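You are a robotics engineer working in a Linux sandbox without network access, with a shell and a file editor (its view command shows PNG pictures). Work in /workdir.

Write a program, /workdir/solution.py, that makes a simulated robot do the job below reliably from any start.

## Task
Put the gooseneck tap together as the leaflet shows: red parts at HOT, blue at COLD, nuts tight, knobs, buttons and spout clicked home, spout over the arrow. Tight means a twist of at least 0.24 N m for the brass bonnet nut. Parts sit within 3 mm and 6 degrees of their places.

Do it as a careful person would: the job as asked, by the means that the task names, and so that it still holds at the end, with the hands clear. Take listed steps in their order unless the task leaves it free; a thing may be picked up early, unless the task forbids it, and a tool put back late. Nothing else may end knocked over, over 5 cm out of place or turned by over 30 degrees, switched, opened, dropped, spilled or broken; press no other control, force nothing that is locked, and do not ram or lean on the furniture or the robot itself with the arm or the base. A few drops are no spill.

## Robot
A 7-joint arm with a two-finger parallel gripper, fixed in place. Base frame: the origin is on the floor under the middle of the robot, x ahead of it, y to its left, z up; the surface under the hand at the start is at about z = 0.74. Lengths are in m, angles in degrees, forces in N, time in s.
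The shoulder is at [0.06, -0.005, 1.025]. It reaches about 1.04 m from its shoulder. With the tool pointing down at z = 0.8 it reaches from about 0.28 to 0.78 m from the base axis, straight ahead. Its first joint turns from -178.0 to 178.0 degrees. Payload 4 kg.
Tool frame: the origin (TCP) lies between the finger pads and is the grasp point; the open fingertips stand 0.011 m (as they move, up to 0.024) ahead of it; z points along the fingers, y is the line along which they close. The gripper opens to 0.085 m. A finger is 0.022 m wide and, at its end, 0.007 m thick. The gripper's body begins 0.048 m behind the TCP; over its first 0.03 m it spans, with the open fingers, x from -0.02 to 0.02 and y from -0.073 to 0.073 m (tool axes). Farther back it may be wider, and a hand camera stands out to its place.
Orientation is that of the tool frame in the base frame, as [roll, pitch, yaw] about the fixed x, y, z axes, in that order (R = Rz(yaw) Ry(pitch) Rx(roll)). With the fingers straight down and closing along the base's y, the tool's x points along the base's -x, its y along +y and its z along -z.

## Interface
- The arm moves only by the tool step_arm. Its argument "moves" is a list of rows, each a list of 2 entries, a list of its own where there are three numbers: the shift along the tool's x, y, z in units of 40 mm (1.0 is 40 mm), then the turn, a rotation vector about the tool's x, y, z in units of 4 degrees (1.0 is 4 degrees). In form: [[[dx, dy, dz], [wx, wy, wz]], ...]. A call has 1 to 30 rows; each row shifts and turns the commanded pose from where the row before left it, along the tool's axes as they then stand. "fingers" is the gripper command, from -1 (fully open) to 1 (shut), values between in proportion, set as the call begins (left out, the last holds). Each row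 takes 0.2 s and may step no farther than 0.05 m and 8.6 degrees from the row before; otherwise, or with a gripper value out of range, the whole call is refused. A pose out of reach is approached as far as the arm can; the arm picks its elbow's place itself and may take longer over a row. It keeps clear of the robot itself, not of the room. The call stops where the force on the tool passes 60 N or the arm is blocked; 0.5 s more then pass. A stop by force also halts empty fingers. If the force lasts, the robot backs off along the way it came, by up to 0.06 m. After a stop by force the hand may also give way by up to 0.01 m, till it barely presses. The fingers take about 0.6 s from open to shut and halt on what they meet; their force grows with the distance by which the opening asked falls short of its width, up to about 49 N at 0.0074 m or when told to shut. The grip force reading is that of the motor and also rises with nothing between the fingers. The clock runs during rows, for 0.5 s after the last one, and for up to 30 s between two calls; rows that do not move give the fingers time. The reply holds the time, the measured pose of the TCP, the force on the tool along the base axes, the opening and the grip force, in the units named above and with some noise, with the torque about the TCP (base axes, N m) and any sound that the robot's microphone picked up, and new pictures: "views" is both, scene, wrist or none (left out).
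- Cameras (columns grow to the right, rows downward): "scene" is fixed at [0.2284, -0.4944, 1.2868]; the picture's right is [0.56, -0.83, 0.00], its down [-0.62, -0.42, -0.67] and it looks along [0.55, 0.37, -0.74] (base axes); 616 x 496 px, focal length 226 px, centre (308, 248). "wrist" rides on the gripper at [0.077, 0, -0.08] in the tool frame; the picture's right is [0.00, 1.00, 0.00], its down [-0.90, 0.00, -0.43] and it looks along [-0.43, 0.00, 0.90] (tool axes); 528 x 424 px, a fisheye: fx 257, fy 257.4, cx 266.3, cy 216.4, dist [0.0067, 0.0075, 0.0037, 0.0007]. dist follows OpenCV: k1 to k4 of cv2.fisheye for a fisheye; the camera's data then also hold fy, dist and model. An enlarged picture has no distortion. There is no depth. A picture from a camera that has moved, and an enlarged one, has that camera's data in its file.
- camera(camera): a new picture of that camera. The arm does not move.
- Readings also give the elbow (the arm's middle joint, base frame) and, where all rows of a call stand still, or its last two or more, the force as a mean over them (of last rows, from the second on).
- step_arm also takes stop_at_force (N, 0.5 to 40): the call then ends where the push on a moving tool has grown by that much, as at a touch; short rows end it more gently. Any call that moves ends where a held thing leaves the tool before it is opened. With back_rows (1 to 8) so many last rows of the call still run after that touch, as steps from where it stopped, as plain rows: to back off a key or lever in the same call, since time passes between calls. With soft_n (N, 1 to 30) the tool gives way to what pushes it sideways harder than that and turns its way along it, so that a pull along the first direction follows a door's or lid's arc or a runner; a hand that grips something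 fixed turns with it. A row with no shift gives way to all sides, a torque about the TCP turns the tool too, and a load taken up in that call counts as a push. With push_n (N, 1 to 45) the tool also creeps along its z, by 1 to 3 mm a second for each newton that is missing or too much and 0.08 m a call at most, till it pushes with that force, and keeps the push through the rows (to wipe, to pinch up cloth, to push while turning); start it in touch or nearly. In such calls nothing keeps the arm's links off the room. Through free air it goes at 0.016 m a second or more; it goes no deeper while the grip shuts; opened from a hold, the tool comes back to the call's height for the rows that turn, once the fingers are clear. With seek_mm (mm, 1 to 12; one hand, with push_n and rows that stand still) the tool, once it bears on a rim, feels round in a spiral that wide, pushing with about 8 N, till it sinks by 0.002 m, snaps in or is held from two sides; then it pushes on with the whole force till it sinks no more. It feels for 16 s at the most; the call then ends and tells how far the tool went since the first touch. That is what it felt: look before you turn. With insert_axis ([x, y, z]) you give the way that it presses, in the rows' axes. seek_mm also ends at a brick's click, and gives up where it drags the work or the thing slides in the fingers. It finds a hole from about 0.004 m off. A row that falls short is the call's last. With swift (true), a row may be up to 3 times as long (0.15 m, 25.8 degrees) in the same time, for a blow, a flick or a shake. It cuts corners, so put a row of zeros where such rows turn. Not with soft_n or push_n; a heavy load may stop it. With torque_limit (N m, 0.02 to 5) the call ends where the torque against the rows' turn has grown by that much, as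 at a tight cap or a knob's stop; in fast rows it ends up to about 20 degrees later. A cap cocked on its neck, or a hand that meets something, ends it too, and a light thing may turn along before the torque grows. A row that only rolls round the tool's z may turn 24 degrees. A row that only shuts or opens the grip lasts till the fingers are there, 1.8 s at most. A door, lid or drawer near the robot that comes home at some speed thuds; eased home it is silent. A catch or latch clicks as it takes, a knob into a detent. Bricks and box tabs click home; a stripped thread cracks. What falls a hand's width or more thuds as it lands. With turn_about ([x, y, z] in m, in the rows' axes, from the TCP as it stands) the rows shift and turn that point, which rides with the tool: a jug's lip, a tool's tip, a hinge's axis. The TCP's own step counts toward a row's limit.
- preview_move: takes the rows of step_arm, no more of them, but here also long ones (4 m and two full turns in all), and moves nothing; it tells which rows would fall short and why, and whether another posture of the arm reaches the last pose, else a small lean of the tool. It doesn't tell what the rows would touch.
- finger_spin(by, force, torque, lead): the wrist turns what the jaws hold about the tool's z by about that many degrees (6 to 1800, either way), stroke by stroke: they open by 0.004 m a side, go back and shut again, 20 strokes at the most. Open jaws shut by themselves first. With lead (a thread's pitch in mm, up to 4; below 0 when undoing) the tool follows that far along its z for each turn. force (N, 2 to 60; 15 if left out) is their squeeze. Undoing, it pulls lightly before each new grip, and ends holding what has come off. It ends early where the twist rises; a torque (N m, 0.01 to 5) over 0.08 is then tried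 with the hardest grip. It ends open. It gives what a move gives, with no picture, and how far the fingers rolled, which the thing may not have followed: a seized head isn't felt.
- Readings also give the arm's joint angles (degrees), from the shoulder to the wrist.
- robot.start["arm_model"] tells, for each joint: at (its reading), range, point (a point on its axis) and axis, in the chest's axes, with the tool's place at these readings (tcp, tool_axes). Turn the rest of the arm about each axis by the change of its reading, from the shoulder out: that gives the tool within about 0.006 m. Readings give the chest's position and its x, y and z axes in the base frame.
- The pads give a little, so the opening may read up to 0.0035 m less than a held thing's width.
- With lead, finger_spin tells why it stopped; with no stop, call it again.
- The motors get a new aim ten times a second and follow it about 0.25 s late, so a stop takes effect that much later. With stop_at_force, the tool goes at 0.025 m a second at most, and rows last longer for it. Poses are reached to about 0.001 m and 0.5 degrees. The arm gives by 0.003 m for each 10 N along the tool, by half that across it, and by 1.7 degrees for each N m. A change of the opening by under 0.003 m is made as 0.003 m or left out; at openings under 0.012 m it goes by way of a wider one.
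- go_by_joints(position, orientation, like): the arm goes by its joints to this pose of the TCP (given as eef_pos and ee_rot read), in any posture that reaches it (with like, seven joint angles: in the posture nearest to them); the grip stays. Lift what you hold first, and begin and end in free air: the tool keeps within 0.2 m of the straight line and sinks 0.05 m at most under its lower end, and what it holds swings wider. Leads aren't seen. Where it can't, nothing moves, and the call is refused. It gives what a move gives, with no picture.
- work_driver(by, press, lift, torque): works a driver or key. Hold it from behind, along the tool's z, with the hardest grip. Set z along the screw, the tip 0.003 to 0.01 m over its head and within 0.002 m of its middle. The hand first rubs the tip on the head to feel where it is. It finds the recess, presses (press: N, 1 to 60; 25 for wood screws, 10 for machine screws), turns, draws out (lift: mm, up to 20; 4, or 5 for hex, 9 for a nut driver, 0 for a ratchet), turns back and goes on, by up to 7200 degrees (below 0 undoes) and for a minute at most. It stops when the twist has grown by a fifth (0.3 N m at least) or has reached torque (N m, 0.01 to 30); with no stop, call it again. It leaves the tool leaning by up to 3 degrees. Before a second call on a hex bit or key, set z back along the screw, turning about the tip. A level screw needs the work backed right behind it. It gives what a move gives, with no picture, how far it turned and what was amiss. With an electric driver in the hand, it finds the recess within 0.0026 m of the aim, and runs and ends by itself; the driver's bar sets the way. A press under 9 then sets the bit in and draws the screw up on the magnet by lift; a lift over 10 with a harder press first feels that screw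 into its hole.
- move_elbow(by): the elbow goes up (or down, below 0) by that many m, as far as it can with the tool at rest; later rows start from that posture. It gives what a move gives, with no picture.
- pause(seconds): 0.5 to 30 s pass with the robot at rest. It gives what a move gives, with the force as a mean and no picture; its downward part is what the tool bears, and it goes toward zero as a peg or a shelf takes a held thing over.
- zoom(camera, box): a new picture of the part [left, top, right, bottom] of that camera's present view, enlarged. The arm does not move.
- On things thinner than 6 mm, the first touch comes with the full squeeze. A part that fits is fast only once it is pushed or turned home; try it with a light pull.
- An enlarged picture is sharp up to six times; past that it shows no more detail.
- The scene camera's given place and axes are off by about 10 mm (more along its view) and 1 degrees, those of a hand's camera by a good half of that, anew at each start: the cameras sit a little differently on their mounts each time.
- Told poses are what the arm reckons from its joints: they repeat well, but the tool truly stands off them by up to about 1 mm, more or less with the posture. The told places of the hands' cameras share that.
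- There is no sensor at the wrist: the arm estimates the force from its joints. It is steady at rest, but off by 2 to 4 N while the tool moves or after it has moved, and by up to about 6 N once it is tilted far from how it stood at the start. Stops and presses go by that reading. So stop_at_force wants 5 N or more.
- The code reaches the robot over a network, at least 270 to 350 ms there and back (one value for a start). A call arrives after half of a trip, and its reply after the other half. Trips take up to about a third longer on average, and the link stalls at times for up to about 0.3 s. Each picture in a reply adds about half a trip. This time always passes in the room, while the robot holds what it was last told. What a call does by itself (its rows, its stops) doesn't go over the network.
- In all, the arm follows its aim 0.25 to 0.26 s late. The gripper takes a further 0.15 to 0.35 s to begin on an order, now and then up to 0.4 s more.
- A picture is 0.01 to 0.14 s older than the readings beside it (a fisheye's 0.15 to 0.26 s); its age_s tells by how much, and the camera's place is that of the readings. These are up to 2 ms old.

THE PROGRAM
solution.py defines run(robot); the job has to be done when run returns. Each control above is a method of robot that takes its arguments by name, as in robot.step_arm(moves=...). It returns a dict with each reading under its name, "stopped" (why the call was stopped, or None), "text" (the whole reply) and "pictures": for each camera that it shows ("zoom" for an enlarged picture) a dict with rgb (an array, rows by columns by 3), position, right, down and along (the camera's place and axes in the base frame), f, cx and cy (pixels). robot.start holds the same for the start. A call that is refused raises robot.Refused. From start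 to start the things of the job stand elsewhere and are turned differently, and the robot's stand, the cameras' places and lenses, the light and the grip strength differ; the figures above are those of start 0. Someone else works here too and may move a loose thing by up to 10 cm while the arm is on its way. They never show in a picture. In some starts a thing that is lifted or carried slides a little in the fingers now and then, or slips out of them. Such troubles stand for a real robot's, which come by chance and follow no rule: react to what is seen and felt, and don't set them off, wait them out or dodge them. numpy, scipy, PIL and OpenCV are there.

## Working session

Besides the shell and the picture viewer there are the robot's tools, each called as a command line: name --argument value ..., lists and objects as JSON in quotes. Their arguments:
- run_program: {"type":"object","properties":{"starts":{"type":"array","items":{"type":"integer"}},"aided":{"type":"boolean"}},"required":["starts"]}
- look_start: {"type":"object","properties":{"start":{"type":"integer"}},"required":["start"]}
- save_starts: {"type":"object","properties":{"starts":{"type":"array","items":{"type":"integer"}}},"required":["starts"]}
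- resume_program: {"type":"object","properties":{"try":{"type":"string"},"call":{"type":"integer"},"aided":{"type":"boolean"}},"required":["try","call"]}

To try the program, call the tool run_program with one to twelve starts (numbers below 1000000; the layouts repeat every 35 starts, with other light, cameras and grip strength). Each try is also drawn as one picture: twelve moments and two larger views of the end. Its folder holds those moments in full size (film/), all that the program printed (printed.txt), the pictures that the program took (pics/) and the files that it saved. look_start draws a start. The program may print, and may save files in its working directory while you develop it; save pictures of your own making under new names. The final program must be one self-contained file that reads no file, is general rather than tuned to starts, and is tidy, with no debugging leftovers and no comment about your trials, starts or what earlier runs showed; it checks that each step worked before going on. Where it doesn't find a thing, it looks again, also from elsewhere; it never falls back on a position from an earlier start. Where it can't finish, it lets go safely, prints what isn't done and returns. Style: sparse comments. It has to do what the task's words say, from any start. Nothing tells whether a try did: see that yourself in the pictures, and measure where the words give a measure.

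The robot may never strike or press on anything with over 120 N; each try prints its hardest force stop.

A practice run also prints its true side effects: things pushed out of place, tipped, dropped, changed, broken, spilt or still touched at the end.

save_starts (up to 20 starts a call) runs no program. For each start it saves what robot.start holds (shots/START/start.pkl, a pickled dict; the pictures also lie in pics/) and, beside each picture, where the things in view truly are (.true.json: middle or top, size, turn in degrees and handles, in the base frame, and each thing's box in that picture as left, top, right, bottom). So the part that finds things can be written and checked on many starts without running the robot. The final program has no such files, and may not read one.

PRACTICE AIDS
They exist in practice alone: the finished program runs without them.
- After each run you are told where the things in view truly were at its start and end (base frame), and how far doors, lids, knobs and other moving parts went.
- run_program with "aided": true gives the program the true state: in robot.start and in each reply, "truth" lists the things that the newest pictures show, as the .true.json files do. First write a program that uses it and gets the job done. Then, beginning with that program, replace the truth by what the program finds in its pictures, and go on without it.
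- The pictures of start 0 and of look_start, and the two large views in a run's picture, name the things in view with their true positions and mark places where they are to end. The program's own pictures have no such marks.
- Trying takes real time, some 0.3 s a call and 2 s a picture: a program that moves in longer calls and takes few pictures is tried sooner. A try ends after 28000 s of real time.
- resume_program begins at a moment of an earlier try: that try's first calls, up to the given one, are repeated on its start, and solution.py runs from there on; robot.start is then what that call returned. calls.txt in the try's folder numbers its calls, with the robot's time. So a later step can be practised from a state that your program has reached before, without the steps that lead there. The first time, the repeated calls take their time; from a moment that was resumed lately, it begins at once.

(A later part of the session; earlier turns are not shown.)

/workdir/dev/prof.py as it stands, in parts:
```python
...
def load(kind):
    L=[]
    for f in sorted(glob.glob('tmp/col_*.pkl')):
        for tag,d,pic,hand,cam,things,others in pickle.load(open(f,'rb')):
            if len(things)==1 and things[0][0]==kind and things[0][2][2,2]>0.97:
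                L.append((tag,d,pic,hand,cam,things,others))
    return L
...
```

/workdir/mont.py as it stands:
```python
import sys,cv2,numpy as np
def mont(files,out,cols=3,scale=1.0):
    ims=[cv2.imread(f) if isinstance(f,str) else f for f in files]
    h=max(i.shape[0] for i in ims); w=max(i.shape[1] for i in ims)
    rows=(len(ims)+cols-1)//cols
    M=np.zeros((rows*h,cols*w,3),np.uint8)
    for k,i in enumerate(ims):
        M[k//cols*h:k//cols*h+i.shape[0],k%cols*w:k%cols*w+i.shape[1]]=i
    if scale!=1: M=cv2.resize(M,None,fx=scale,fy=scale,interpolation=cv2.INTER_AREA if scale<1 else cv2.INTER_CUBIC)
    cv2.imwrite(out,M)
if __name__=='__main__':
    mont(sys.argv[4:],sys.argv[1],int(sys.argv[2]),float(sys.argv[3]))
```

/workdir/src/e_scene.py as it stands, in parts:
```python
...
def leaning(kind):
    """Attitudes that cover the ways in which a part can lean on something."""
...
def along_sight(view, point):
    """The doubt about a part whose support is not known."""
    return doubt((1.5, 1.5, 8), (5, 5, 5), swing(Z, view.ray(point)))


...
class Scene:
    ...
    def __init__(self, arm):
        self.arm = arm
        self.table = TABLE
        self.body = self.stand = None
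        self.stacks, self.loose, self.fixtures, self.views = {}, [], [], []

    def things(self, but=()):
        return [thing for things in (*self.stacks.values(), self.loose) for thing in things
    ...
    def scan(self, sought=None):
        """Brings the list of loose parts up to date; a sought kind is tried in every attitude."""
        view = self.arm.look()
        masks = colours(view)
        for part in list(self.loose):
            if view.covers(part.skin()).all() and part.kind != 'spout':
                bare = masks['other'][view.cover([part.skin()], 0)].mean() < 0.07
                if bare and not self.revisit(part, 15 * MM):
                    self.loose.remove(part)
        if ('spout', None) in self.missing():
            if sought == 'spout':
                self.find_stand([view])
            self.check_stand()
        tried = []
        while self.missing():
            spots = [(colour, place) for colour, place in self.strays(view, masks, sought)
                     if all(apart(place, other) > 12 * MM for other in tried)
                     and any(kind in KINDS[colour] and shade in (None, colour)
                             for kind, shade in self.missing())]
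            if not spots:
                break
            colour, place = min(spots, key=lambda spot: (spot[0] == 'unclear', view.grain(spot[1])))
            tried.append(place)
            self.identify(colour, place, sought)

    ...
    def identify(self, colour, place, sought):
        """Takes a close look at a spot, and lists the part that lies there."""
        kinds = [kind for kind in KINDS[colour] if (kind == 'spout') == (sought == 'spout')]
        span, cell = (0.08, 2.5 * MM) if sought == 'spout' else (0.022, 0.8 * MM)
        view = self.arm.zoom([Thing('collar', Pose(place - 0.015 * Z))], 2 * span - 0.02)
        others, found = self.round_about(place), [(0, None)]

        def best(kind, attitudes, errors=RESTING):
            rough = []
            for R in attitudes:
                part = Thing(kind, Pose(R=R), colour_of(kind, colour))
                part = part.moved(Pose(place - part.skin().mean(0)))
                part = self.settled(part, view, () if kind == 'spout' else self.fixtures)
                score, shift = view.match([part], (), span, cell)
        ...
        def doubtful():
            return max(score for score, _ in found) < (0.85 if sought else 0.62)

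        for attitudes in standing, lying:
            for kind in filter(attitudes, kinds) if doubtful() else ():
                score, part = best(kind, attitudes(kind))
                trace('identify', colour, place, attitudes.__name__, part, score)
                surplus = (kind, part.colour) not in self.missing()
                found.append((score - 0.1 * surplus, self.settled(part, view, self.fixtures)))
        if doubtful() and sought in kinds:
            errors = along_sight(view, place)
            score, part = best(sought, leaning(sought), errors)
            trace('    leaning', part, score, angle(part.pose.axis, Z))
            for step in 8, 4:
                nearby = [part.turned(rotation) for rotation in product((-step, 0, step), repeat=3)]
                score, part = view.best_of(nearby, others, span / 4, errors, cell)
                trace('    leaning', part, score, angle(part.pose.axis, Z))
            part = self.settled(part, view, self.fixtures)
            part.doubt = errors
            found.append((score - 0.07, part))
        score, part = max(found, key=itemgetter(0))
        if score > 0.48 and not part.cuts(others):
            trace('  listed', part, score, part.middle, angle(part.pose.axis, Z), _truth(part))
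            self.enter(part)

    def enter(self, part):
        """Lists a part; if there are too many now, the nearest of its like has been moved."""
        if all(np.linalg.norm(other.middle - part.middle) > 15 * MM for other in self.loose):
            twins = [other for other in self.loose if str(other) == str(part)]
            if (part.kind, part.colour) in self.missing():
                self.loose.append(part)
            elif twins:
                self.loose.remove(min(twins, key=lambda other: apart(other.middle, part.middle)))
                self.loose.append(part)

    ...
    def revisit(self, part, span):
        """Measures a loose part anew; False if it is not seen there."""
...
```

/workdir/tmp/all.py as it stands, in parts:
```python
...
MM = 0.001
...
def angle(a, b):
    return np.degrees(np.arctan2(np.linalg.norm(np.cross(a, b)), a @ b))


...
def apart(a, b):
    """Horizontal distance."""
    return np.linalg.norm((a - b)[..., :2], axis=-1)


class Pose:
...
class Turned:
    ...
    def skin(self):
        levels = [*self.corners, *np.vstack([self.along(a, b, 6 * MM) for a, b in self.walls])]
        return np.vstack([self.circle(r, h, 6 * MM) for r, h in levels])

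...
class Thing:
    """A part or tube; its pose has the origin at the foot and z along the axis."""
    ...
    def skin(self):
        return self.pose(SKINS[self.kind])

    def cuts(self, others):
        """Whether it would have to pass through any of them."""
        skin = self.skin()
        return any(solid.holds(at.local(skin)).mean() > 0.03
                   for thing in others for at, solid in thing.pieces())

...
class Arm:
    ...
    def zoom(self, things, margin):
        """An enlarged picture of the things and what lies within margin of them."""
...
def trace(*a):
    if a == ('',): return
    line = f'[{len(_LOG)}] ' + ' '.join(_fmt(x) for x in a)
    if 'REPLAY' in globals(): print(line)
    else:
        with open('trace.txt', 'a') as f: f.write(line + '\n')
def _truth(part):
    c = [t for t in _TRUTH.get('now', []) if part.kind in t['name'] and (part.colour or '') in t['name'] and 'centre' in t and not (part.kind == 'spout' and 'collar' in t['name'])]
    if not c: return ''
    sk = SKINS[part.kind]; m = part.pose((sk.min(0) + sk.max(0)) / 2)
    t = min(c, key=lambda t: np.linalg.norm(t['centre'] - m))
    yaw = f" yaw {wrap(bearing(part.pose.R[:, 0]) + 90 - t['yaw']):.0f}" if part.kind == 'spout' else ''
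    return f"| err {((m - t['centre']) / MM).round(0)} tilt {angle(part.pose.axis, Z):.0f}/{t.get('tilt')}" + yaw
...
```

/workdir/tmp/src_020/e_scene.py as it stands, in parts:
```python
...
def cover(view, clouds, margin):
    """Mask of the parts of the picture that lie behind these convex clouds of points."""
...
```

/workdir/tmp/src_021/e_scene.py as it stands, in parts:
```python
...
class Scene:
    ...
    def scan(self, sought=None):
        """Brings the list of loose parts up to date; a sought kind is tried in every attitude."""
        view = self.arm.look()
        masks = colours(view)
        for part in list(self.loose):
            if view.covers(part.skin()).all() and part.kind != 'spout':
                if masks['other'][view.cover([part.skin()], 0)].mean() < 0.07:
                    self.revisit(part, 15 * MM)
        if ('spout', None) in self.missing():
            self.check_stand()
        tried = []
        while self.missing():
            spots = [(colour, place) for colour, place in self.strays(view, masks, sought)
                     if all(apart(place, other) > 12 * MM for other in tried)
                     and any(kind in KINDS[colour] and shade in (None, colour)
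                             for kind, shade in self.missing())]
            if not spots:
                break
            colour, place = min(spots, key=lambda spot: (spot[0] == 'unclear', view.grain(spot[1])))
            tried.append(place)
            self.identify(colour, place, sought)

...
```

View /workdir/tmp/m.png

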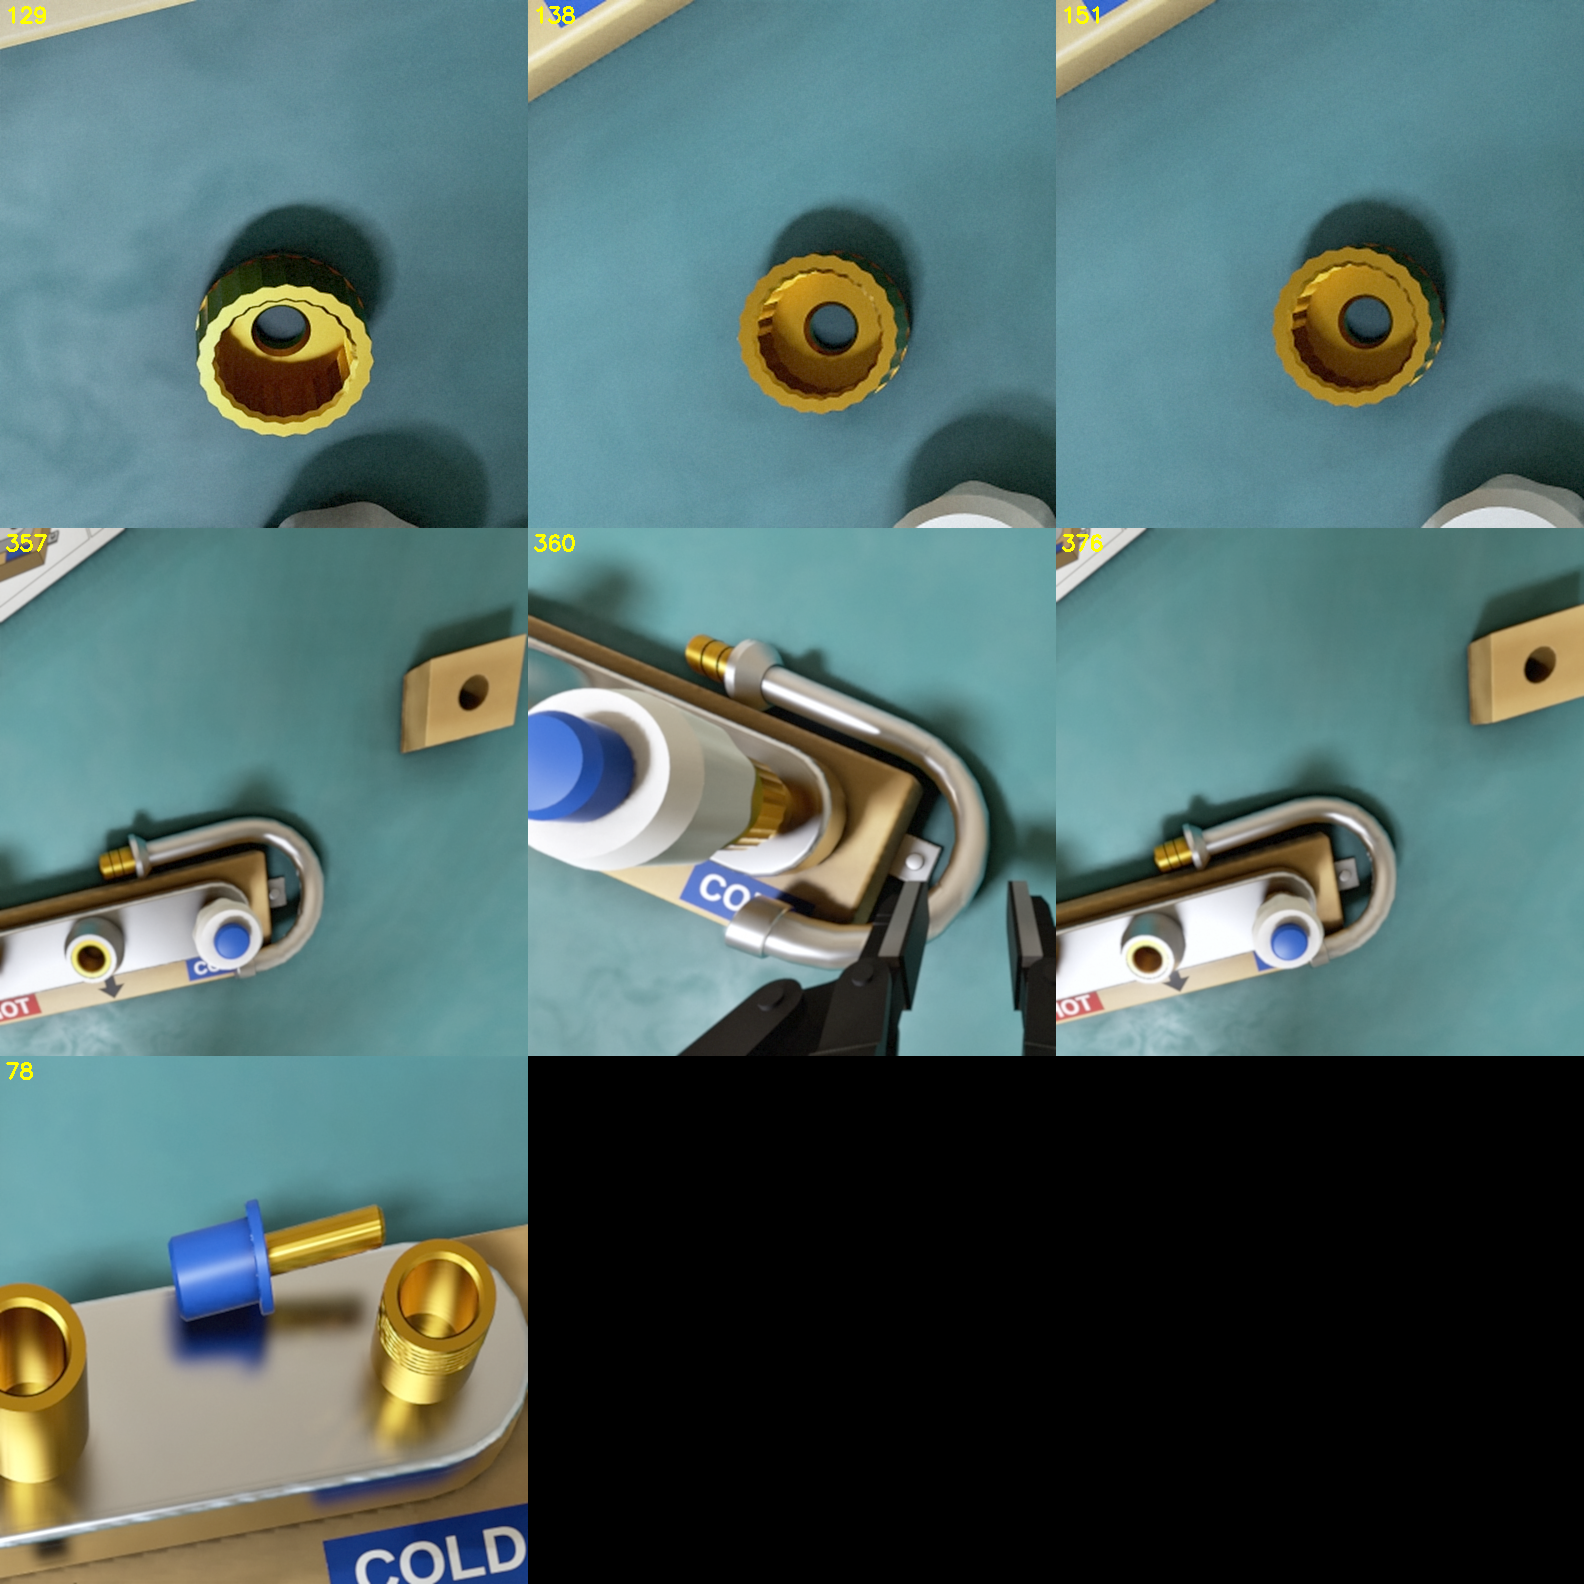

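```bash
cd /workdir; cp -r src tmp/src_023; grep -h "listed knob" runs/023_start15/trace.txt runs/023_start16/trace.txt | cut -c1-120; python3 - <<'E'
exec(open('dev/rp.py').read())
for d,cs in (('023_start15',(129,)),('023_start16',(115,))):
    first,log=pickle.load(open(f'runs/{d}/log.pkl','rb'))
    last={}
    for i,(n,k,r) in enumerate([(0,0,first)]+log[:140]):
        if isinstance(r,str): continue
        for t in r.get('truth') or []:
            if 'knob' in t['name'] and 'centre' in t:
                c=np.round(t['centre'],3).tolist()
                if last.get(t['name'])!=c: print(d,i,t['name'],c); last[t['name']]=c
E
cat dev/v7.py
```

```text
[22]   listed knob 0.851 [ 0.4526 -0.1332  0.755 ] 0 | err [-0. -0. -0.] tilt 0/0
[25]   listed knob 0.867 [ 0.3687 -0.1631  0.755 ] 0 | err [-0. -1. -0.] tilt 0/0
[23]   listed knob 0.848 [ 0.4427 -0.2452  0.7546] 0 | err [ 1. -3. -0.] tilt 0/0
[35]   listed knob 0.898 [ 0.3382 -0.3063  0.7546] 0 | err [ 0. -2. -0.] tilt 0/0
023_start15 0 white tap knob [0.369, -0.162, 0.755]
023_start15 0 white tap knob [0.453, -0.133, 0.755]
023_start15 1 white tap knob [0.369, -0.162, 0.755]
023_start15 1 white tap knob [0.453, -0.133, 0.755]
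023_start15 2 white tap knob [0.369, -0.162, 0.755]
023_start15 2 white tap knob [0.453, -0.133, 0.755]
023_start15 3 white tap knob [0.369, -0.162, 0.755]
023_start15 3 white tap knob [0.453, -0.133, 0.755]
023_start15 4 white tap knob [0.369, -0.162, 0.755]
023_start15 4 white tap knob [0.453, -0.133, 0.755]
023_start15 5 white tap knob [0.369, -0.162, 0.755]
023_start15 5 white tap knob [0.453, -0.133, 0.755]
023_start15 6 white tap knob [0.369, -0.162, 0.755]
023_start15 6 white tap knob [0.453, -0.133, 0.755]
023_start15 7 white tap knob [0.369, -0.162, 0.755]
023_start15 7 white tap knob [0.453, -0.133, 0.755]
023_start15 8 white tap knob [0.369, -0.162, 0.755]
023_start15 8 white tap knob [0.453, -0.133, 0.755]
023_start15 9 white tap knob [0.369, -0.162, 0.755]
023_start15 9 white tap knob [0.453, -0.133, 0.755]
023_start15 10 white tap knob [0.369, -0.162, 0.755]
023_start15 10 white tap knob [0.453, -0.133, 0.755]
023_start15 11 white tap knob [0.369, -0.162, 0.755]
023_start15 11 white tap knob [0.453, -0.133, 0.755]
023_start15 12 white tap knob [0.369, -0.162, 0.755]
023_start15 12 white tap knob [0.453, -0.133, 0.755]
023_start15 13 white tap knob [0.369, -0.162, 0.755]
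023_start15 13 white tap knob [0.453, -0.133, 0.755]
023_start15 14 white tap knob [0.369, -0.162, 0.755]
023_start15 14 white tap knob [0.453, -0.133, 0.755]
023_start15 15 white tap knob [0.369, -0.162, 0.755]
023_start15 15 white tap knob [0.453, -0.133, 0.755]
023_start15 16 white tap knob [0.369, -0.162, 0.755]
023_start15 16 white tap knob [0.453, -0.133, 0.755]
023_start15 17 white tap knob [0.369, -0.162, 0.755]
023_start15 17 white tap knob [0.453, -0.133, 0.755]
023_start15 18 white tap knob [0.369, -0.162, 0.755]
023_start15 18 white tap knob [0.453, -0.133, 0.755]
023_start15 19 white tap knob [0.369, -0.162, 0.755]
023_start15 19 white tap knob [0.453, -0.133, 0.755]
023_start15 20 white tap knob [0.369, -0.162, 0.755]
023_start15 20 white tap knob [0.453, -0.133, 0.755]
023_start15 21 white tap knob [0.369, -0.162, 0.755]
023_start15 21 white tap knob [0.453, -0.133, 0.755]
023_start15 22 white tap knob [0.369, -0.162, 0.755]
023_start15 22 white tap knob [0.453, -0.133, 0.755]
023_start15 23 white tap knob [0.369, -0.162, 0.755]
023_start15 23 white tap knob [0.453, -0.133, 0.755]
023_start15 24 white tap knob [0.369, -0.162, 0.755]
023_start15 24 white tap knob [0.453, -0.133, 0.755]
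023_start15 25 white tap knob [0.369, -0.162, 0.755]
023_start15 25 white tap knob [0.453, -0.133, 0.755]
023_start15 26 white tap knob [0.369, -0.162, 0.755]
023_start15 26 white tap knob [0.453, -0.133, 0.755]
023_start15 27 white tap knob [0.369, -0.162, 0.755]
023_start15 27 white tap knob [0.453, -0.133, 0.755]
023_start15 28 white tap knob [0.369, -0.162, 0.755]
023_start15 28 white tap knob [0.453, -0.133, 0.755]
023_start15 29 white tap knob [0.369, -0.162, 0.755]
023_start15 29 white tap knob [0.453, -0.133, 0.755]
023_start15 30 white tap knob [0.369, -0.162, 0.755]
023_start15 30 white tap knob [0.453, -0.133, 0.755]
023_start15 31 white tap knob [0.369, -0.162, 0.755]
023_start15 31 white tap knob [0.453, -0.133, 0.755]
023_start15 32 white tap knob [0.369, -0.162, 0.755]
023_start15 32 white tap knob [0.453, -0.133, 0.755]
023_start15 33 white tap knob [0.369, -0.162, 0.755]
023_start15 33 white tap knob [0.453, -0.133, 0.755]
023_start15 34 white tap knob [0.369, -0.162, 0.755]
023_start15 34 white tap knob [0.453, -0.133, 0.755]
023_start15 35 white tap knob [0.369, -0.162, 0.755]
023_start15 35 white tap knob [0.453, -0.133, 0.755]
023_start15 36 white tap knob [0.369, -0.162, 0.755]
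023_start15 36 white tap knob [0.453, -0.133, 0.755]
023_start15 37 white tap knob [0.369, -0.162, 0.755]
023_start15 37 white tap knob [0.453, -0.133, 0.755]
023_start15 38 white tap knob [0.369, -0.162, 0.755]
023_start15 38 white tap knob [0.453, -0.133, 0.755]
023_start15 39 white tap knob [0.369, -0.162, 0.755]
023_start15 39 white tap knob [0.453, -0.133, 0.755]
023_start15 40 white tap knob [0.369, -0.162, 0.755]
023_start15 40 white tap knob [0.453, -0.133, 0.755]
023_start15 41 white tap knob [0.369, -0.162, 0.755]
023_start15 41 white tap knob [0.453, -0.133, 0.755]
023_start15 42 white tap knob [0.369, -0.162, 0.755]
023_start15 42 white tap knob [0.453, -0.133, 0.755]
023_start15 43 white tap knob [0.369, -0.162, 0.755]
023_start15 43 white tap knob [0.453, -0.133, 0.755]
023_start15 44 white tap knob [0.369, -0.162, 0.755]
023_start15 44 white tap knob [0.453, -0.133, 0.755]
023_start15 45 white tap knob [0.369, -0.162, 0.755]
023_start15 45 white tap knob [0.453, -0.133, 0.755]
023_start15 46 white tap knob [0.369, -0.162, 0.755]
023_start15 46 white tap knob [0.453, -0.133, 0.755]
023_start15 47 white tap knob [0.369, -0.162, 0.755]
023_start15 47 white tap knob [0.453, -0.133, 0.755]
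023_start15 48 white tap knob [0.369, -0.162, 0.755]
023_start15 48 white tap knob [0.453, -0.133, 0.755]
023_start15 49 white tap knob [0.369, -0.162, 0.755]
023_start15 49 white tap knob [0.453, -0.133, 0.755]
023_start15 50 white tap knob [0.369, -0.162, 0.755]
023_start15 50 white tap knob [0.453, -0.133, 0.755]
023_start15 51 white tap knob [0.369, -0.162, 0.755]
023_start15 51 white tap knob [0.453, -0.133, 0.755]
023_start15 52 white tap knob [0.369, -0.162, 0.755]
023_start15 52 white tap knob [0.453, -0.133, 0.755]
023_start15 53 white tap knob [0.369, -0.162, 0.755]
023_start15 53 white tap knob [0.453, -0.133, 0.755]
023_start15 54 white tap knob [0.369, -0.162, 0.755]
023_start15 54 white tap knob [0.453, -0.133, 0.755]
023_start15 55 white tap knob [0.369, -0.162, 0.755]
023_start15 55 white tap knob [0.453, -0.133, 0.755]
023_start15 56 white tap knob [0.369, -0.162, 0.755]
023_start15 56 white tap knob [0.453, -0.133, 0.755]
023_start15 57 white tap knob [0.369, -0.162, 0.755]
023_start15 57 white tap knob [0.453, -0.133, 0.755]
023_start15 58 white tap knob [0.369, -0.162, 0.755]
023_start15 58 white tap knob [0.453, -0.133, 0.755]
023_start15 59 white tap knob [0.369, -0.162, 0.755]
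023_start15 59 white tap knob [0.453, -0.133, 0.755]
023_start15 60 white tap knob [0.369, -0.162, 0.755]
023_start15 60 white tap knob [0.453, -0.133, 0.755]
023_start15 61 white tap knob [0.369, -0.162, 0.755]
023_start15 61 white tap knob [0.453, -0.133, 0.755]
023_start15 62 white tap knob [0.369, -0.162, 0.755]
023_start15 62 white tap knob [0.453, -0.133, 0.755]
023_start15 63 white tap knob [0.369, -0.162, 0.755]
023_start15 63 white tap knob [0.453, -0.133, 0.755]
023_start15 64 white tap knob [0.369, -0.162, 0.755]
023_start15 64 white tap knob [0.453, -0.133, 0.755]
023_start15 65 white tap knob [0.369, -0.162, 0.755]
023_start15 65 white tap knob [0.453, -0.133, 0.755]
023_start15 66 white tap knob [0.369, -0.162, 0.755]
023_start15 66 white tap knob [0.453, -0.133, 0.755]
023_start15 67 white tap knob [0.369, -0.162, 0.755]
023_start15 67 white tap knob [0.453, -0.133, 0.755]
023_start15 68 white tap knob [0.369, -0.162, 0.755]
023_start15 68 white tap knob [0.453, -0.133, 0.755]
023_start15 69 white tap knob [0.369, -0.162, 0.755]
023_start15 69 white tap knob [0.453, -0.133, 0.755]
023_start15 70 white tap knob [0.369, -0.162, 0.755]
023_start15 70 white tap knob [0.453, -0.133, 0.755]
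023_start15 71 white tap knob [0.369, -0.162, 0.755]
023_start15 71 white tap knob [0.453, -0.133, 0.755]
023_start15 72 white tap knob [0.369, -0.162, 0.755]
023_start15 72 white tap knob [0.453, -0.133, 0.755]
023_start15 73 white tap knob [0.369, -0.162, 0.755]
023_start15 73 white tap knob [0.453, -0.133, 0.755]
023_start15 74 white tap knob [0.369, -0.162, 0.755]
023_start15 74 white tap knob [0.453, -0.133, 0.755]
023_start15 75 white tap knob [0.369, -0.162, 0.755]
023_start15 75 white tap knob [0.453, -0.133, 0.755]
023_start15 76 white tap knob [0.369, -0.162, 0.755]
023_start15 76 white tap knob [0.453, -0.133, 0.755]
023_start15 77 white tap knob [0.369, -0.162, 0.755]
023_start15 77 white tap knob [0.453, -0.133, 0.755]
023_start15 78 white tap knob [0.369, -0.162, 0.755]
023_start15 78 white tap knob [0.453, -0.133, 0.755]
023_start15 79 white tap knob [0.369, -0.162, 0.755]
023_start15 79 white tap knob [0.453, -0.133, 0.755]
023_start15 80 white tap knob [0.369, -0.162, 0.755]
023_start15 80 white tap knob [0.453, -0.133, 0.755]
023_start15 81 white tap knob [0.369, -0.162, 0.755]
023_start15 81 white tap knob [0.453, -0.133, 0.755]
023_start15 82 white tap knob [0.369, -0.162, 0.755]
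023_start15 82 white tap knob [0.453, -0.133, 0.755]
023_start15 83 white tap knob [0.369, -0.162, 0.755]
023_start15 83 white tap knob [0.453, -0.133, 0.755]
023_start15 84 white tap knob [0.369, -0.162, 0.755]
023_start15 84 white tap knob [0.453, -0.133, 0.755]
023_start15 85 white tap knob [0.369, -0.162, 0.755]
023_start15 85 white tap knob [0.453, -0.133, 0.755]
023_start15 86 white tap knob [0.369, -0.162, 0.755]
023_start15 86 white tap knob [0.453, -0.133, 0.755]
023_start15 87 white tap knob [0.369, -0.162, 0.755]
023_start15 87 white tap knob [0.453, -0.133, 0.755]
023_start15 88 white tap knob [0.369, -0.162, 0.755]
023_start15 88 white tap knob [0.453, -0.133, 0.755]
023_start15 89 white tap knob [0.369, -0.162, 0.755]
023_start15 89 white tap knob [0.453, -0.133, 0.755]
023_start15 90 white tap knob [0.369, -0.162, 0.755]
023_start15 90 white tap knob [0.453, -0.133, 0.755]
023_start15 91 white tap knob [0.369, -0.162, 0.755]
023_start15 91 white tap knob [0.453, -0.133, 0.755]
023_start15 92 white tap knob [0.369, -0.162, 0.755]
023_start15 92 white tap knob [0.453, -0.133, 0.755]
023_start15 93 white tap knob [0.369, -0.162, 0.755]
023_start15 93 white tap knob [0.453, -0.133, 0.755]
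023_start15 94 white tap knob [0.369, -0.162, 0.755]
023_start15 94 white tap knob [0.453, -0.133, 0.755]
023_start15 95 white tap knob [0.369, -0.162, 0.755]
023_start15 95 white tap knob [0.453, -0.133, 0.755]
023_start15 96 white tap knob [0.369, -0.162, 0.755]
023_start15 96 white tap knob [0.453, -0.133, 0.755]
023_start15 97 white tap knob [0.369, -0.162, 0.755]
023_start15 97 white tap knob [0.453, -0.133, 0.755]
023_start15 98 white tap knob [0.369, -0.162, 0.755]
023_start15 98 white tap knob [0.453, -0.133, 0.755]
023_start15 99 white tap knob [0.369, -0.162, 0.755]
023_start15 99 white tap knob [0.453, -0.133, 0.755]
023_start15 100 white tap knob [0.369, -0.162, 0.755]
023_start15 100 white tap knob [0.453, -0.133, 0.755]
023_start15 101 white tap knob [0.369, -0.162, 0.755]
023_start15 101 white tap knob [0.453, -0.133, 0.755]
023_start15 102 white tap knob [0.369, -0.162, 0.755]
023_start15 102 white tap knob [0.453, -0.133, 0.755]
023_start15 103 white tap knob [0.369, -0.162, 0.755]
023_start15 103 white tap knob [0.453, -0.133, 0.755]
023_start15 104 white tap knob [0.369, -0.162, 0.755]
023_start15 104 white tap knob [0.453, -0.133, 0.755]
023_start15 105 white tap knob [0.369, -0.162, 0.755]
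023_start15 105 white tap knob [0.453, -0.133, 0.755]
023_start15 106 white tap knob [0.369, -0.162, 0.755]
023_start15 106 white tap knob [0.453, -0.133, 0.755]
023_start15 107 white tap knob [0.369, -0.162, 0.755]
023_start15 107 white tap knob [0.453, -0.133, 0.755]
023_start15 108 white tap knob [0.369, -0.162, 0.755]
023_start15 108 white tap knob [0.453, -0.133, 0.755]
023_start15 109 white tap knob [0.369, -0.162, 0.755]
023_start15 109 white tap knob [0.453, -0.133, 0.755]
023_start15 110 white tap knob [0.369, -0.162, 0.755]
023_start15 110 white tap knob [0.453, -0.133, 0.755]
023_start15 111 white tap knob [0.369, -0.162, 0.755]
023_start15 111 white tap knob [0.453, -0.133, 0.755]
023_start15 112 white tap knob [0.369, -0.162, 0.755]
023_start15 112 white tap knob [0.453, -0.133, 0.755]
023_start15 113 white tap knob [0.369, -0.162, 0.755]
023_start15 113 white tap knob [0.453, -0.133, 0.755]
023_start15 114 white tap knob [0.369, -0.162, 0.755]
023_start15 114 white tap knob [0.453, -0.133, 0.755]
023_start15 115 white tap knob [0.369, -0.162, 0.755]
023_start15 115 white tap knob [0.453, -0.133, 0.755]
023_start15 116 white tap knob [0.369, -0.162, 0.755]
023_start15 116 white tap knob [0.453, -0.133, 0.755]
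023_start15 117 white tap knob [0.369, -0.162, 0.755]
023_start15 117 white tap knob [0.453, -0.133, 0.755]
023_start15 118 white tap knob [0.369, -0.162, 0.755]
023_start15 118 white tap knob [0.453, -0.133, 0.755]
023_start15 119 white tap knob [0.369, -0.162, 0.755]
023_start15 119 white tap knob [0.453, -0.133, 0.755]
023_start15 120 white tap knob [0.369, -0.162, 0.755]
023_start15 120 white tap knob [0.453, -0.133, 0.755]
023_start15 121 white tap knob [0.369, -0.162, 0.755]
023_start15 121 white tap knob [0.453, -0.133, 0.755]
023_start15 122 white tap knob [0.369, -0.162, 0.755]
023_start15 122 white tap knob [0.453, -0.133, 0.755]
023_start15 123 white tap knob [0.369, -0.162, 0.755]
023_start15 123 white tap knob [0.453, -0.133, 0.755]
023_start15 124 white tap knob [0.369, -0.162, 0.755]
023_start15 124 white tap knob [0.453, -0.133, 0.755]
023_start15 125 white tap knob [0.369, -0.162, 0.755]
023_start15 125 white tap knob [0.453, -0.133, 0.755]
023_start16 0 white tap knob [0.442, -0.242, 0.755]
023_start16 0 white tap knob [0.338, -0.304, 0.755]
023_start16 1 white tap knob [0.442, -0.242, 0.755]
023_start16 1 white tap knob [0.338, -0.304, 0.755]
023_start16 2 white tap knob [0.442, -0.242, 0.755]
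023_start16 2 white tap knob [0.338, -0.304, 0.755]
023_start16 3 white tap knob [0.442, -0.242, 0.755]
023_start16 3 white tap knob [0.338, -0.304, 0.755]
023_start16 4 white tap knob [0.442, -0.242, 0.755]
023_start16 4 white tap knob [0.338, -0.304, 0.755]
023_start16 5 white tap knob [0.442, -0.242, 0.755]
023_start16 5 white tap knob [0.338, -0.304, 0.755]
023_start16 6 white tap knob [0.442, -0.242, 0.755]
023_start16 6 white tap knob [0.338, -0.304, 0.755]
023_start16 7 white tap knob [0.442, -0.242, 0.755]
023_start16 7 white tap knob [0.338, -0.304, 0.755]
023_start16 8 white tap knob [0.442, -0.242, 0.755]
023_start16 8 white tap knob [0.338, -0.304, 0.755]
023_start16 9 white tap knob [0.442, -0.242, 0.755]
023_start16 9 white tap knob [0.338, -0.304, 0.755]
023_start16 10 white tap knob [0.442, -0.242, 0.755]
023_start16 10 white tap knob [0.338, -0.304, 0.755]
023_start16 11 white tap knob [0.442, -0.242, 0.755]
023_start16 11 white tap knob [0.338, -0.304, 0.755]
023_start16 12 white tap knob [0.442, -0.242, 0.755]
023_start16 12 white tap knob [0.338, -0.304, 0.755]
023_start16 13 white tap knob [0.442, -0.242, 0.755]
023_start16 13 white tap knob [0.338, -0.304, 0.755]
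023_start16 14 white tap knob [0.442, -0.242, 0.755]
023_start16 14 white tap knob [0.338, -0.304, 0.755]
023_start16 15 white tap knob [0.442, -0.242, 0.755]
023_start16 15 white tap knob [0.338, -0.304, 0.755]
023_start16 16 white tap knob [0.442, -0.242, 0.755]
023_start16 16 white tap knob [0.338, -0.304, 0.755]
023_start16 17 white tap knob [0.442, -0.242, 0.755]
023_start16 17 white tap knob [0.338, -0.304, 0.755]
023_start16 18 white tap knob [0.442, -0.242, 0.755]
023_start16 18 white tap knob [0.338, -0.304, 0.755]
023_start16 19 white tap knob [0.442, -0.242, 0.755]
023_start16 19 white tap knob [0.338, -0.304, 0.755]
023_start16 20 white tap knob [0.442, -0.242, 0.755]
023_start16 20 white tap knob [0.338, -0.304, 0.755]
023_start16 21 white tap knob [0.442, -0.242, 0.755]
023_start16 21 white tap knob [0.338, -0.304, 0.755]
023_start16 22 white tap knob [0.442, -0.242, 0.755]
023_start16 22 white tap knob [0.338, -0.304, 0.755]
023_start16 23 white tap knob [0.442, -0.242, 0.755]
023_start16 23 white tap knob [0.338, -0.304, 0.755]
023_start16 24 white tap knob [0.442, -0.242, 0.755]
023_start16 24 white tap knob [0.338, -0.304, 0.755]
023_start16 25 white tap knob [0.442, -0.242, 0.755]
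023_start16 25 white tap knob [0.338, -0.304, 0.755]
023_start16 26 white tap knob [0.442, -0.242, 0.755]
023_start16 26 white tap knob [0.338, -0.304, 0.755]
023_start16 27 white tap knob [0.442, -0.242, 0.755]
023_start16 27 white tap knob [0.338, -0.304, 0.755]
023_start16 28 white tap knob [0.442, -0.242, 0.755]
023_start16 28 white tap knob [0.338, -0.304, 0.755]
023_start16 29 white tap knob [0.442, -0.242, 0.755]
023_start16 29 white tap knob [0.338, -0.304, 0.755]
023_start16 30 white tap knob [0.442, -0.242, 0.755]
023_start16 30 white tap knob [0.338, -0.304, 0.755]
023_start16 31 white tap knob [0.442, -0.242, 0.755]
023_start16 31 white tap knob [0.338, -0.304, 0.755]
023_start16 32 white tap knob [0.442, -0.242, 0.755]
023_start16 32 white tap knob [0.338, -0.304, 0.755]
023_start16 33 white tap knob [0.442, -0.242, 0.755]
023_start16 33 white tap knob [0.338, -0.304, 0.755]
023_start16 34 white tap knob [0.442, -0.242, 0.755]
023_start16 34 white tap knob [0.338, -0.304, 0.755]
023_start16 35 white tap knob [0.442, -0.242, 0.755]
023_start16 35 white tap knob [0.338, -0.304, 0.755]
023_start16 36 white tap knob [0.442, -0.242, 0.755]
023_start16 36 white tap knob [0.338, -0.304, 0.755]
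023_start16 37 white tap knob [0.442, -0.242, 0.755]
023_start16 37 white tap knob [0.338, -0.304, 0.755]
023_start16 38 white tap knob [0.442, -0.242, 0.755]
023_start16 38 white tap knob [0.338, -0.304, 0.755]
023_start16 39 white tap knob [0.442, -0.242, 0.755]
023_start16 39 white tap knob [0.338, -0.304, 0.755]
023_start16 40 white tap knob [0.442, -0.242, 0.755]
023_start16 40 white tap knob [0.338, -0.304, 0.755]
023_start16 41 white tap knob [0.442, -0.242, 0.755]
023_start16 41 white tap knob [0.338, -0.304, 0.755]
023_start16 42 white tap knob [0.442, -0.242, 0.755]
023_start16 42 white tap knob [0.338, -0.304, 0.755]
023_start16 43 white tap knob [0.442, -0.242, 0.755]
023_start16 43 white tap knob [0.338, -0.304, 0.755]
023_start16 44 white tap knob [0.442, -0.242, 0.755]
023_start16 44 white tap knob [0.338, -0.304, 0.755]
023_start16 45 white tap knob [0.442, -0.242, 0.755]
023_start16 45 white tap knob [0.338, -0.304, 0.755]
023_start16 46 white tap knob [0.442, -0.242, 0.755]
023_start16 46 white tap knob [0.338, -0.304, 0.755]
023_start16 47 white tap knob [0.442, -0.242, 0.755]
023_start16 47 white tap knob [0.338, -0.304, 0.755]
023_start16 48 white tap knob [0.442, -0.242, 0.755]
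023_start16 48 white tap knob [0.338, -0.304, 0.755]
023_start16 49 white tap knob [0.442, -0.242, 0.755]
023_start16 49 white tap knob [0.338, -0.304, 0.755]
023_start16 50 white tap knob [0.442, -0.242, 0.755]
023_start16 50 white tap knob [0.338, -0.304, 0.755]
023_start16 51 white tap knob [0.442, -0.242, 0.755]
023_start16 51 white tap knob [0.338, -0.304, 0.755]
023_start16 52 white tap knob [0.442, -0.242, 0.755]
023_start16 52 white tap knob [0.338, -0.304, 0.755]
023_start16 53 white tap knob [0.442, -0.242, 0.755]
023_start16 53 white tap knob [0.338, -0.304, 0.755]
023_start16 54 white tap knob [0.442, -0.242, 0.755]
023_start16 54 white tap knob [0.338, -0.304, 0.755]
023_start16 55 white tap knob [0.442, -0.242, 0.755]
023_start16 55 white tap knob [0.338, -0.304, 0.755]
023_start16 56 white tap knob [0.442, -0.242, 0.755]
023_start16 56 white tap knob [0.338, -0.304, 0.755]
023_start16 57 white tap knob [0.442, -0.242, 0.755]
023_start16 57 white tap knob [0.338, -0.304, 0.755]
023_start16 58 white tap knob [0.442, -0.242, 0.755]
023_start16 58 white tap knob [0.338, -0.304, 0.755]
023_start16 59 white tap knob [0.442, -0.242, 0.755]
023_start16 59 white tap knob [0.338, -0.304, 0.755]
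023_start16 60 white tap knob [0.442, -0.242, 0.755]
023_start16 60 white tap knob [0.338, -0.304, 0.755]
023_start16 61 white tap knob [0.442, -0.242, 0.755]
023_start16 61 white tap knob [0.338, -0.304, 0.755]
023_start16 62 white tap knob [0.442, -0.242, 0.755]
023_start16 62 white tap knob [0.338, -0.304, 0.755]
023_start16 63 white tap knob [0.442, -0.242, 0.755]
023_start16 63 white tap knob [0.338, -0.304, 0.755]
023_start16 64 white tap knob [0.442, -0.242, 0.755]
023_start16 64 white tap knob [0.338, -0.304, 0.755]
023_start16 65 white tap knob [0.442, -0.242, 0.755]
023_start16 65 white tap knob [0.338, -0.304, 0.755]
023_start16 66 white tap knob [0.442, -0.242, 0.755]
023_start16 66 white tap knob [0.338, -0.304, 0.755]
023_start16 67 white tap knob [0.442, -0.242, 0.755]
023_start16 67 white tap knob [0.338, -0.304, 0.755]
023_start16 68 white tap knob [0.442, -0.242, 0.755]
023_start16 68 white tap knob [0.338, -0.304, 0.755]
023_start16 69 white tap knob [0.442, -0.242, 0.755]
023_start16 69 white tap knob [0.338, -0.304, 0.755]
023_start16 70 white tap knob [0.442, -0.242, 0.755]
023_start16 70 white tap knob [0.338, -0.304, 0.755]
023_start16 71 white tap knob [0.442, -0.242, 0.755]
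023_start16 71 white tap knob [0.338, -0.304, 0.755]
023_start16 72 white tap knob [0.442, -0.242, 0.755]
023_start16 72 white tap knob [0.338, -0.304, 0.755]
023_start16 73 white tap knob [0.442, -0.242, 0.755]
023_start16 73 white tap knob [0.338, -0.304, 0.755]
023_start16 74 white tap knob [0.442, -0.242, 0.755]
023_start16 74 white tap knob [0.338, -0.304, 0.755]
023_start16 75 white tap knob [0.442, -0.242, 0.755]
023_start16 75 white tap knob [0.338, -0.304, 0.755]
023_start16 76 white tap knob [0.442, -0.242, 0.755]
023_start16 76 white tap knob [0.338, -0.304, 0.755]
023_start16 77 white tap knob [0.442, -0.242, 0.755]
023_start16 77 white tap knob [0.338, -0.304, 0.755]
023_start16 78 white tap knob [0.442, -0.242, 0.755]
023_start16 78 white tap knob [0.338, -0.304, 0.755]
023_start16 79 white tap knob [0.442, -0.242, 0.755]
023_start16 79 white tap knob [0.338, -0.304, 0.755]
023_start16 80 white tap knob [0.442, -0.242, 0.755]
023_start16 80 white tap knob [0.338, -0.304, 0.755]
023_start16 81 white tap knob [0.442, -0.242, 0.755]
023_start16 81 white tap knob [0.338, -0.304, 0.755]
023_start16 82 white tap knob [0.442, -0.242, 0.755]
023_start16 82 white tap knob [0.338, -0.304, 0.755]
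023_start16 83 white tap knob [0.442, -0.242, 0.755]
023_start16 83 white tap knob [0.338, -0.304, 0.755]
023_start16 84 white tap knob [0.442, -0.242, 0.755]
023_start16 84 white tap knob [0.338, -0.304, 0.755]
023_start16 85 white tap knob [0.442, -0.242, 0.755]
023_start16 85 white tap knob [0.338, -0.304, 0.755]
023_start16 86 white tap knob [0.442, -0.242, 0.755]
023_start16 86 white tap knob [0.338, -0.304, 0.755]
023_start16 87 white tap knob [0.442, -0.242, 0.755]
023_start16 87 white tap knob [0.338, -0.304, 0.755]
023_start16 88 white tap knob [0.442, -0.242, 0.755]
023_start16 88 white tap knob [0.338, -0.304, 0.755]
023_start16 89 white tap knob [0.442, -0.242, 0.755]
023_start16 89 white tap knob [0.338, -0.304, 0.755]
023_start16 90 white tap knob [0.442, -0.242, 0.755]
023_start16 90 white tap knob [0.338, -0.304, 0.755]
023_start16 91 white tap knob [0.442, -0.242, 0.755]
023_start16 91 white tap knob [0.338, -0.304, 0.755]
023_start16 92 white tap knob [0.442, -0.242, 0.755]
023_start16 92 white tap knob [0.338, -0.304, 0.755]
023_start16 93 white tap knob [0.442, -0.242, 0.755]
023_start16 93 white tap knob [0.338, -0.304, 0.755]
023_start16 94 white tap knob [0.442, -0.242, 0.755]
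023_start16 94 white tap knob [0.338, -0.304, 0.755]
023_start16 95 white tap knob [0.442, -0.242, 0.755]
023_start16 95 white tap knob [0.338, -0.304, 0.755]
023_start16 96 white tap knob [0.442, -0.242, 0.755]
023_start16 96 white tap knob [0.338, -0.304, 0.755]
023_start16 97 white tap knob [0.442, -0.242, 0.755]
023_start16 97 white tap knob [0.338, -0.304, 0.755]
023_start16 98 white tap knob [0.442, -0.242, 0.755]
023_start16 98 white tap knob [0.338, -0.304, 0.755]
023_start16 99 white tap knob [0.442, -0.242, 0.755]
023_start16 99 white tap knob [0.338, -0.304, 0.755]
023_start16 100 white tap knob [0.442, -0.242, 0.755]
023_start16 100 white tap knob [0.338, -0.304, 0.755]
023_start16 101 white tap knob [0.442, -0.242, 0.755]
023_start16 101 white tap knob [0.338, -0.304, 0.755]
023_start16 102 white tap knob [0.442, -0.242, 0.755]
023_start16 102 white tap knob [0.338, -0.304, 0.755]
023_start16 103 white tap knob [0.442, -0.242, 0.755]
023_start16 103 white tap knob [0.338, -0.304, 0.755]
023_start16 104 white tap knob [0.442, -0.242, 0.755]
023_start16 104 white tap knob [0.338, -0.304, 0.755]
023_start16 105 white tap knob [0.442, -0.242, 0.755]
023_start16 105 white tap knob [0.338, -0.304, 0.755]
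023_start16 106 white tap knob [0.442, -0.242, 0.755]
023_start16 106 white tap knob [0.338, -0.304, 0.755]
023_start16 107 white tap knob [0.442, -0.242, 0.755]
023_start16 107 white tap knob [0.338, -0.304, 0.755]
023_start16 108 white tap knob [0.442, -0.242, 0.755]
023_start16 108 white tap knob [0.338, -0.304, 0.755]
023_start16 109 white tap knob [0.442, -0.242, 0.755]
023_start16 109 white tap knob [0.338, -0.304, 0.755]
023_start16 110 white tap knob [0.442, -0.242, 0.755]
023_start16 110 white tap knob [0.338, -0.304, 0.755]
023_start16 111 white tap knob [0.442, -0.242, 0.755]
023_start16 111 white tap knob [0.338, -0.304, 0.755]
023_start16 112 white tap knob [0.371, -0.236, 0.755]
023_start16 112 white tap knob [0.338, -0.304, 0.755]
023_start16 113 white tap knob [0.371, -0.236, 0.755]
023_start16 113 white tap knob [0.338, -0.304, 0.755]
023_start16 114 white tap knob [0.371, -0.236, 0.755]
023_start16 114 white tap knob [0.338, -0.304, 0.755]
023_start16 115 white tap knob [0.371, -0.236, 0.755]
023_start16 115 white tap knob [0.338, -0.304, 0.755]
023_start16 116 white tap knob [0.371, -0.236, 0.755]
023_start16 116 white tap knob [0.338, -0.304, 0.755]
023_start16 117 white tap knob [0.371, -0.236, 0.755]
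023_start16 117 white tap knob [0.338, -0.304, 0.755]
023_start16 118 white tap knob [0.371, -0.236, 0.755]
023_start16 118 white tap knob [0.338, -0.304, 0.755]
023_start16 119 white tap knob [0.371, -0.236, 0.755]
023_start16 119 white tap knob [0.338, -0.304, 0.755]
023_start16 120 white tap knob [0.371, -0.236, 0.755]
023_start16 120 white tap knob [0.338, -0.304, 0.755]
023_start16 121 white tap knob [0.371, -0.236, 0.755]
023_start16 121 white tap knob [0.338, -0.304, 0.755]
023_start16 122 white tap knob [0.371, -0.236, 0.755]
023_start16 122 white tap knob [0.338, -0.304, 0.755]
023_start16 123 white tap knob [0.371, -0.236, 0.755]
023_start16 123 white tap knob [0.338, -0.304, 0.755]
023_start16 124 white tap knob [0.371, -0.236, 0.755]
023_start16 124 white tap knob [0.338, -0.304, 0.755]
023_start16 125 white tap knob [0.371, -0.236, 0.755]
023_start16 125 white tap knob [0.338, -0.304, 0.755]
023_start16 126 white tap knob [0.371, -0.236, 0.755]
023_start16 126 white tap knob [0.338, -0.304, 0.755]
023_start16 127 white tap knob [0.371, -0.236, 0.755]
023_start16 127 white tap knob [0.338, -0.304, 0.755]
023_start16 128 white tap knob [0.371, -0.236, 0.755]
023_start16 128 white tap knob [0.338, -0.304, 0.755]
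023_start16 129 white tap knob [0.371, -0.236, 0.755]
023_start16 129 white tap knob [0.338, -0.304, 0.755]
023_start16 130 white tap knob [0.371, -0.236, 0.755]
023_start16 130 white tap knob [0.338, -0.304, 0.755]
023_start16 131 white tap knob [0.371, -0.236, 0.755]
023_start16 131 white tap knob [0.338, -0.304, 0.755]
023_start16 132 white tap knob [0.371, -0.236, 0.755]
023_start16 132 white tap knob [0.338, -0.304, 0.755]
023_start16 133 white tap knob [0.371, -0.236, 0.755]
023_start16 133 white tap knob [0.338, -0.304, 0.755]
023_start16 134 white tap knob [0.371, -0.236, 0.755]
023_start16 134 white tap knob [0.338, -0.304, 0.755]
023_start16 135 white tap knob [0.371, -0.236, 0.755]
023_start16 135 white tap knob [0.338, -0.304, 0.755]
023_start16 136 white tap knob [0.371, -0.236, 0.755]
023_start16 136 white tap knob [0.338, -0.304, 0.755]
023_start16 137 white tap knob [0.371, -0.236, 0.755]
023_start16 137 white tap knob [0.338, -0.304, 0.755]
023_start16 138 white tap knob [0.371, -0.236, 0.755]
023_start16 138 white tap knob [0.338, -0.304, 0.755]
023_start16 139 white tap knob [0.371, -0.236, 0.755]
023_start16 139 white tap knob [0.338, -0.304, 0.755]
023_start16 140 white tap knob [0.371, -0.236, 0.755]
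023_start16 140 white tap knob [0.338, -0.304, 0.755]
exec(open('dev/rp.py').read())
_t=trace; quiet()
rb=Replay('022_start9'); job=Job(rb)
try: job.scene.survey()
except End as e: print(e)
arm=job.arm; sc=job.scene
for side in ('red','blue'):
    sc.stacks[side]+= [Thing(k,job.seat(k,side,True),colour_of(k,side)) for k in ('cartridge','nut','knob','button')]
sc.stacks[None].append(Thing('collar',job.seat('collar',None)))
ims=[]
last=[]
def trace(*a):
    if a[0]=='    leaning': last[:]=a[1:3]
for c,col,place,kind in ((383,'tan',[0.664,0.053,0.755],'spout'),(384,'other',[0.575,-0.027,0.755],'spout'),(389,'other',[0.575,-0.027,0.755],'spout'),(393,'tan',[0.664,0.053,0.755],'spout')):
    sc.loose=[]; v=view_at(rb,arm,c); _TRUTH['now']=rb.log[c-1][2]['truth']; arm.zoom=lambda *a:v
    t=time.time(); sc.identify(col,np.array(place),kind); print(last[1],_truth(last[0]),time.time()-t)
    ims.append(draw(v,[last[0]],sc.round_about(np.array(place)),f'{last[1]:.2f}'))
mont(ims,'tmp/m.png',4,0.9)
```

```bash
cd /workdir; python3 - <<'E'
import re
p='src/e_scene.py'; s=open(p).read()
s=s.replace("""        self.stacks, self.loose, self.fixtures, self.views = {}, [], [], []
""","""        self.stacks, self.loose, self.fixtures, self.views = {}, [], [], []
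        self.false_leads = []
""")
s=s.replace("""                bare = masks['other'][view.cover([part.skin()], 0)].mean() < 0.07
                if bare and not self.revisit(part, 15 * MM):
                    self.loose.remove(part)
""","""                if masks['other'][view.cover([part.skin()], 0)].mean() < 0.07:
                    self.verify(part)
""")
s=s.replace("""        view = self.arm.zoom([Thing('collar', Pose(place - 0.015 * Z))], 2 * span - 0.02)
        others, found""","""        for neighbour in list(self.loose):
            if apart(neighbour.skin(), place).min() < 0.025:
                self.verify(neighbour)
        view = self.arm.zoom([Thing('collar', Pose(place - 0.015 * Z))], 2 * span - 0.02)
        others, found""")
old=s[s.index("        if doubtful() and sought in kinds:"):s.index("    def enter(self, part):")]
new='''        if doubtful() and sought in kinds:
            _, part = best(sought, leaning(sought), along_sight(view, place))
            if sought == 'spout':
                found = [view.tilted(guess, others) for guess in (found[-1][1], part)]
            else:
                score, part = view.tilted(part, others)
                found.append((score - 0.07, part))
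            found[-1] = found[-1]
        score, part = max(found, key=itemgetter(0))
        enough = 0.48 + 0.05 * sum(apart(lead, place) < 0.04 for lead in self.false_leads)
        if score > enough and not part.cuts(others):
            trace('  listed', part, score, part.middle, angle(part.pose.axis, Z), _truth(part))
            self.enter(part)

'''
print(old)
E
```

```text
        if doubtful() and sought in kinds:
            errors = along_sight(view, place)
            score, part = best(sought, leaning(sought), errors)
            trace('    leaning', part, score, angle(part.pose.axis, Z))
            for step in 8, 4:
                nearby = [part.turned(rotation) for rotation in product((-step, 0, step), repeat=3)]
                score, part = view.best_of(nearby, others, span / 4, errors, cell)
                trace('    leaning', part, score, angle(part.pose.axis, Z))
            part = self.settled(part, view, self.fixtures)
            part.doubt = errors
            found.append((score - 0.07, part))
        score, part = max(found, key=itemgetter(0))
        if score > 0.48 and not part.cuts(others):
            trace('  listed', part, score, part.middle, angle(part.pose.axis, Z), _truth(part))
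            self.enter(part)
```

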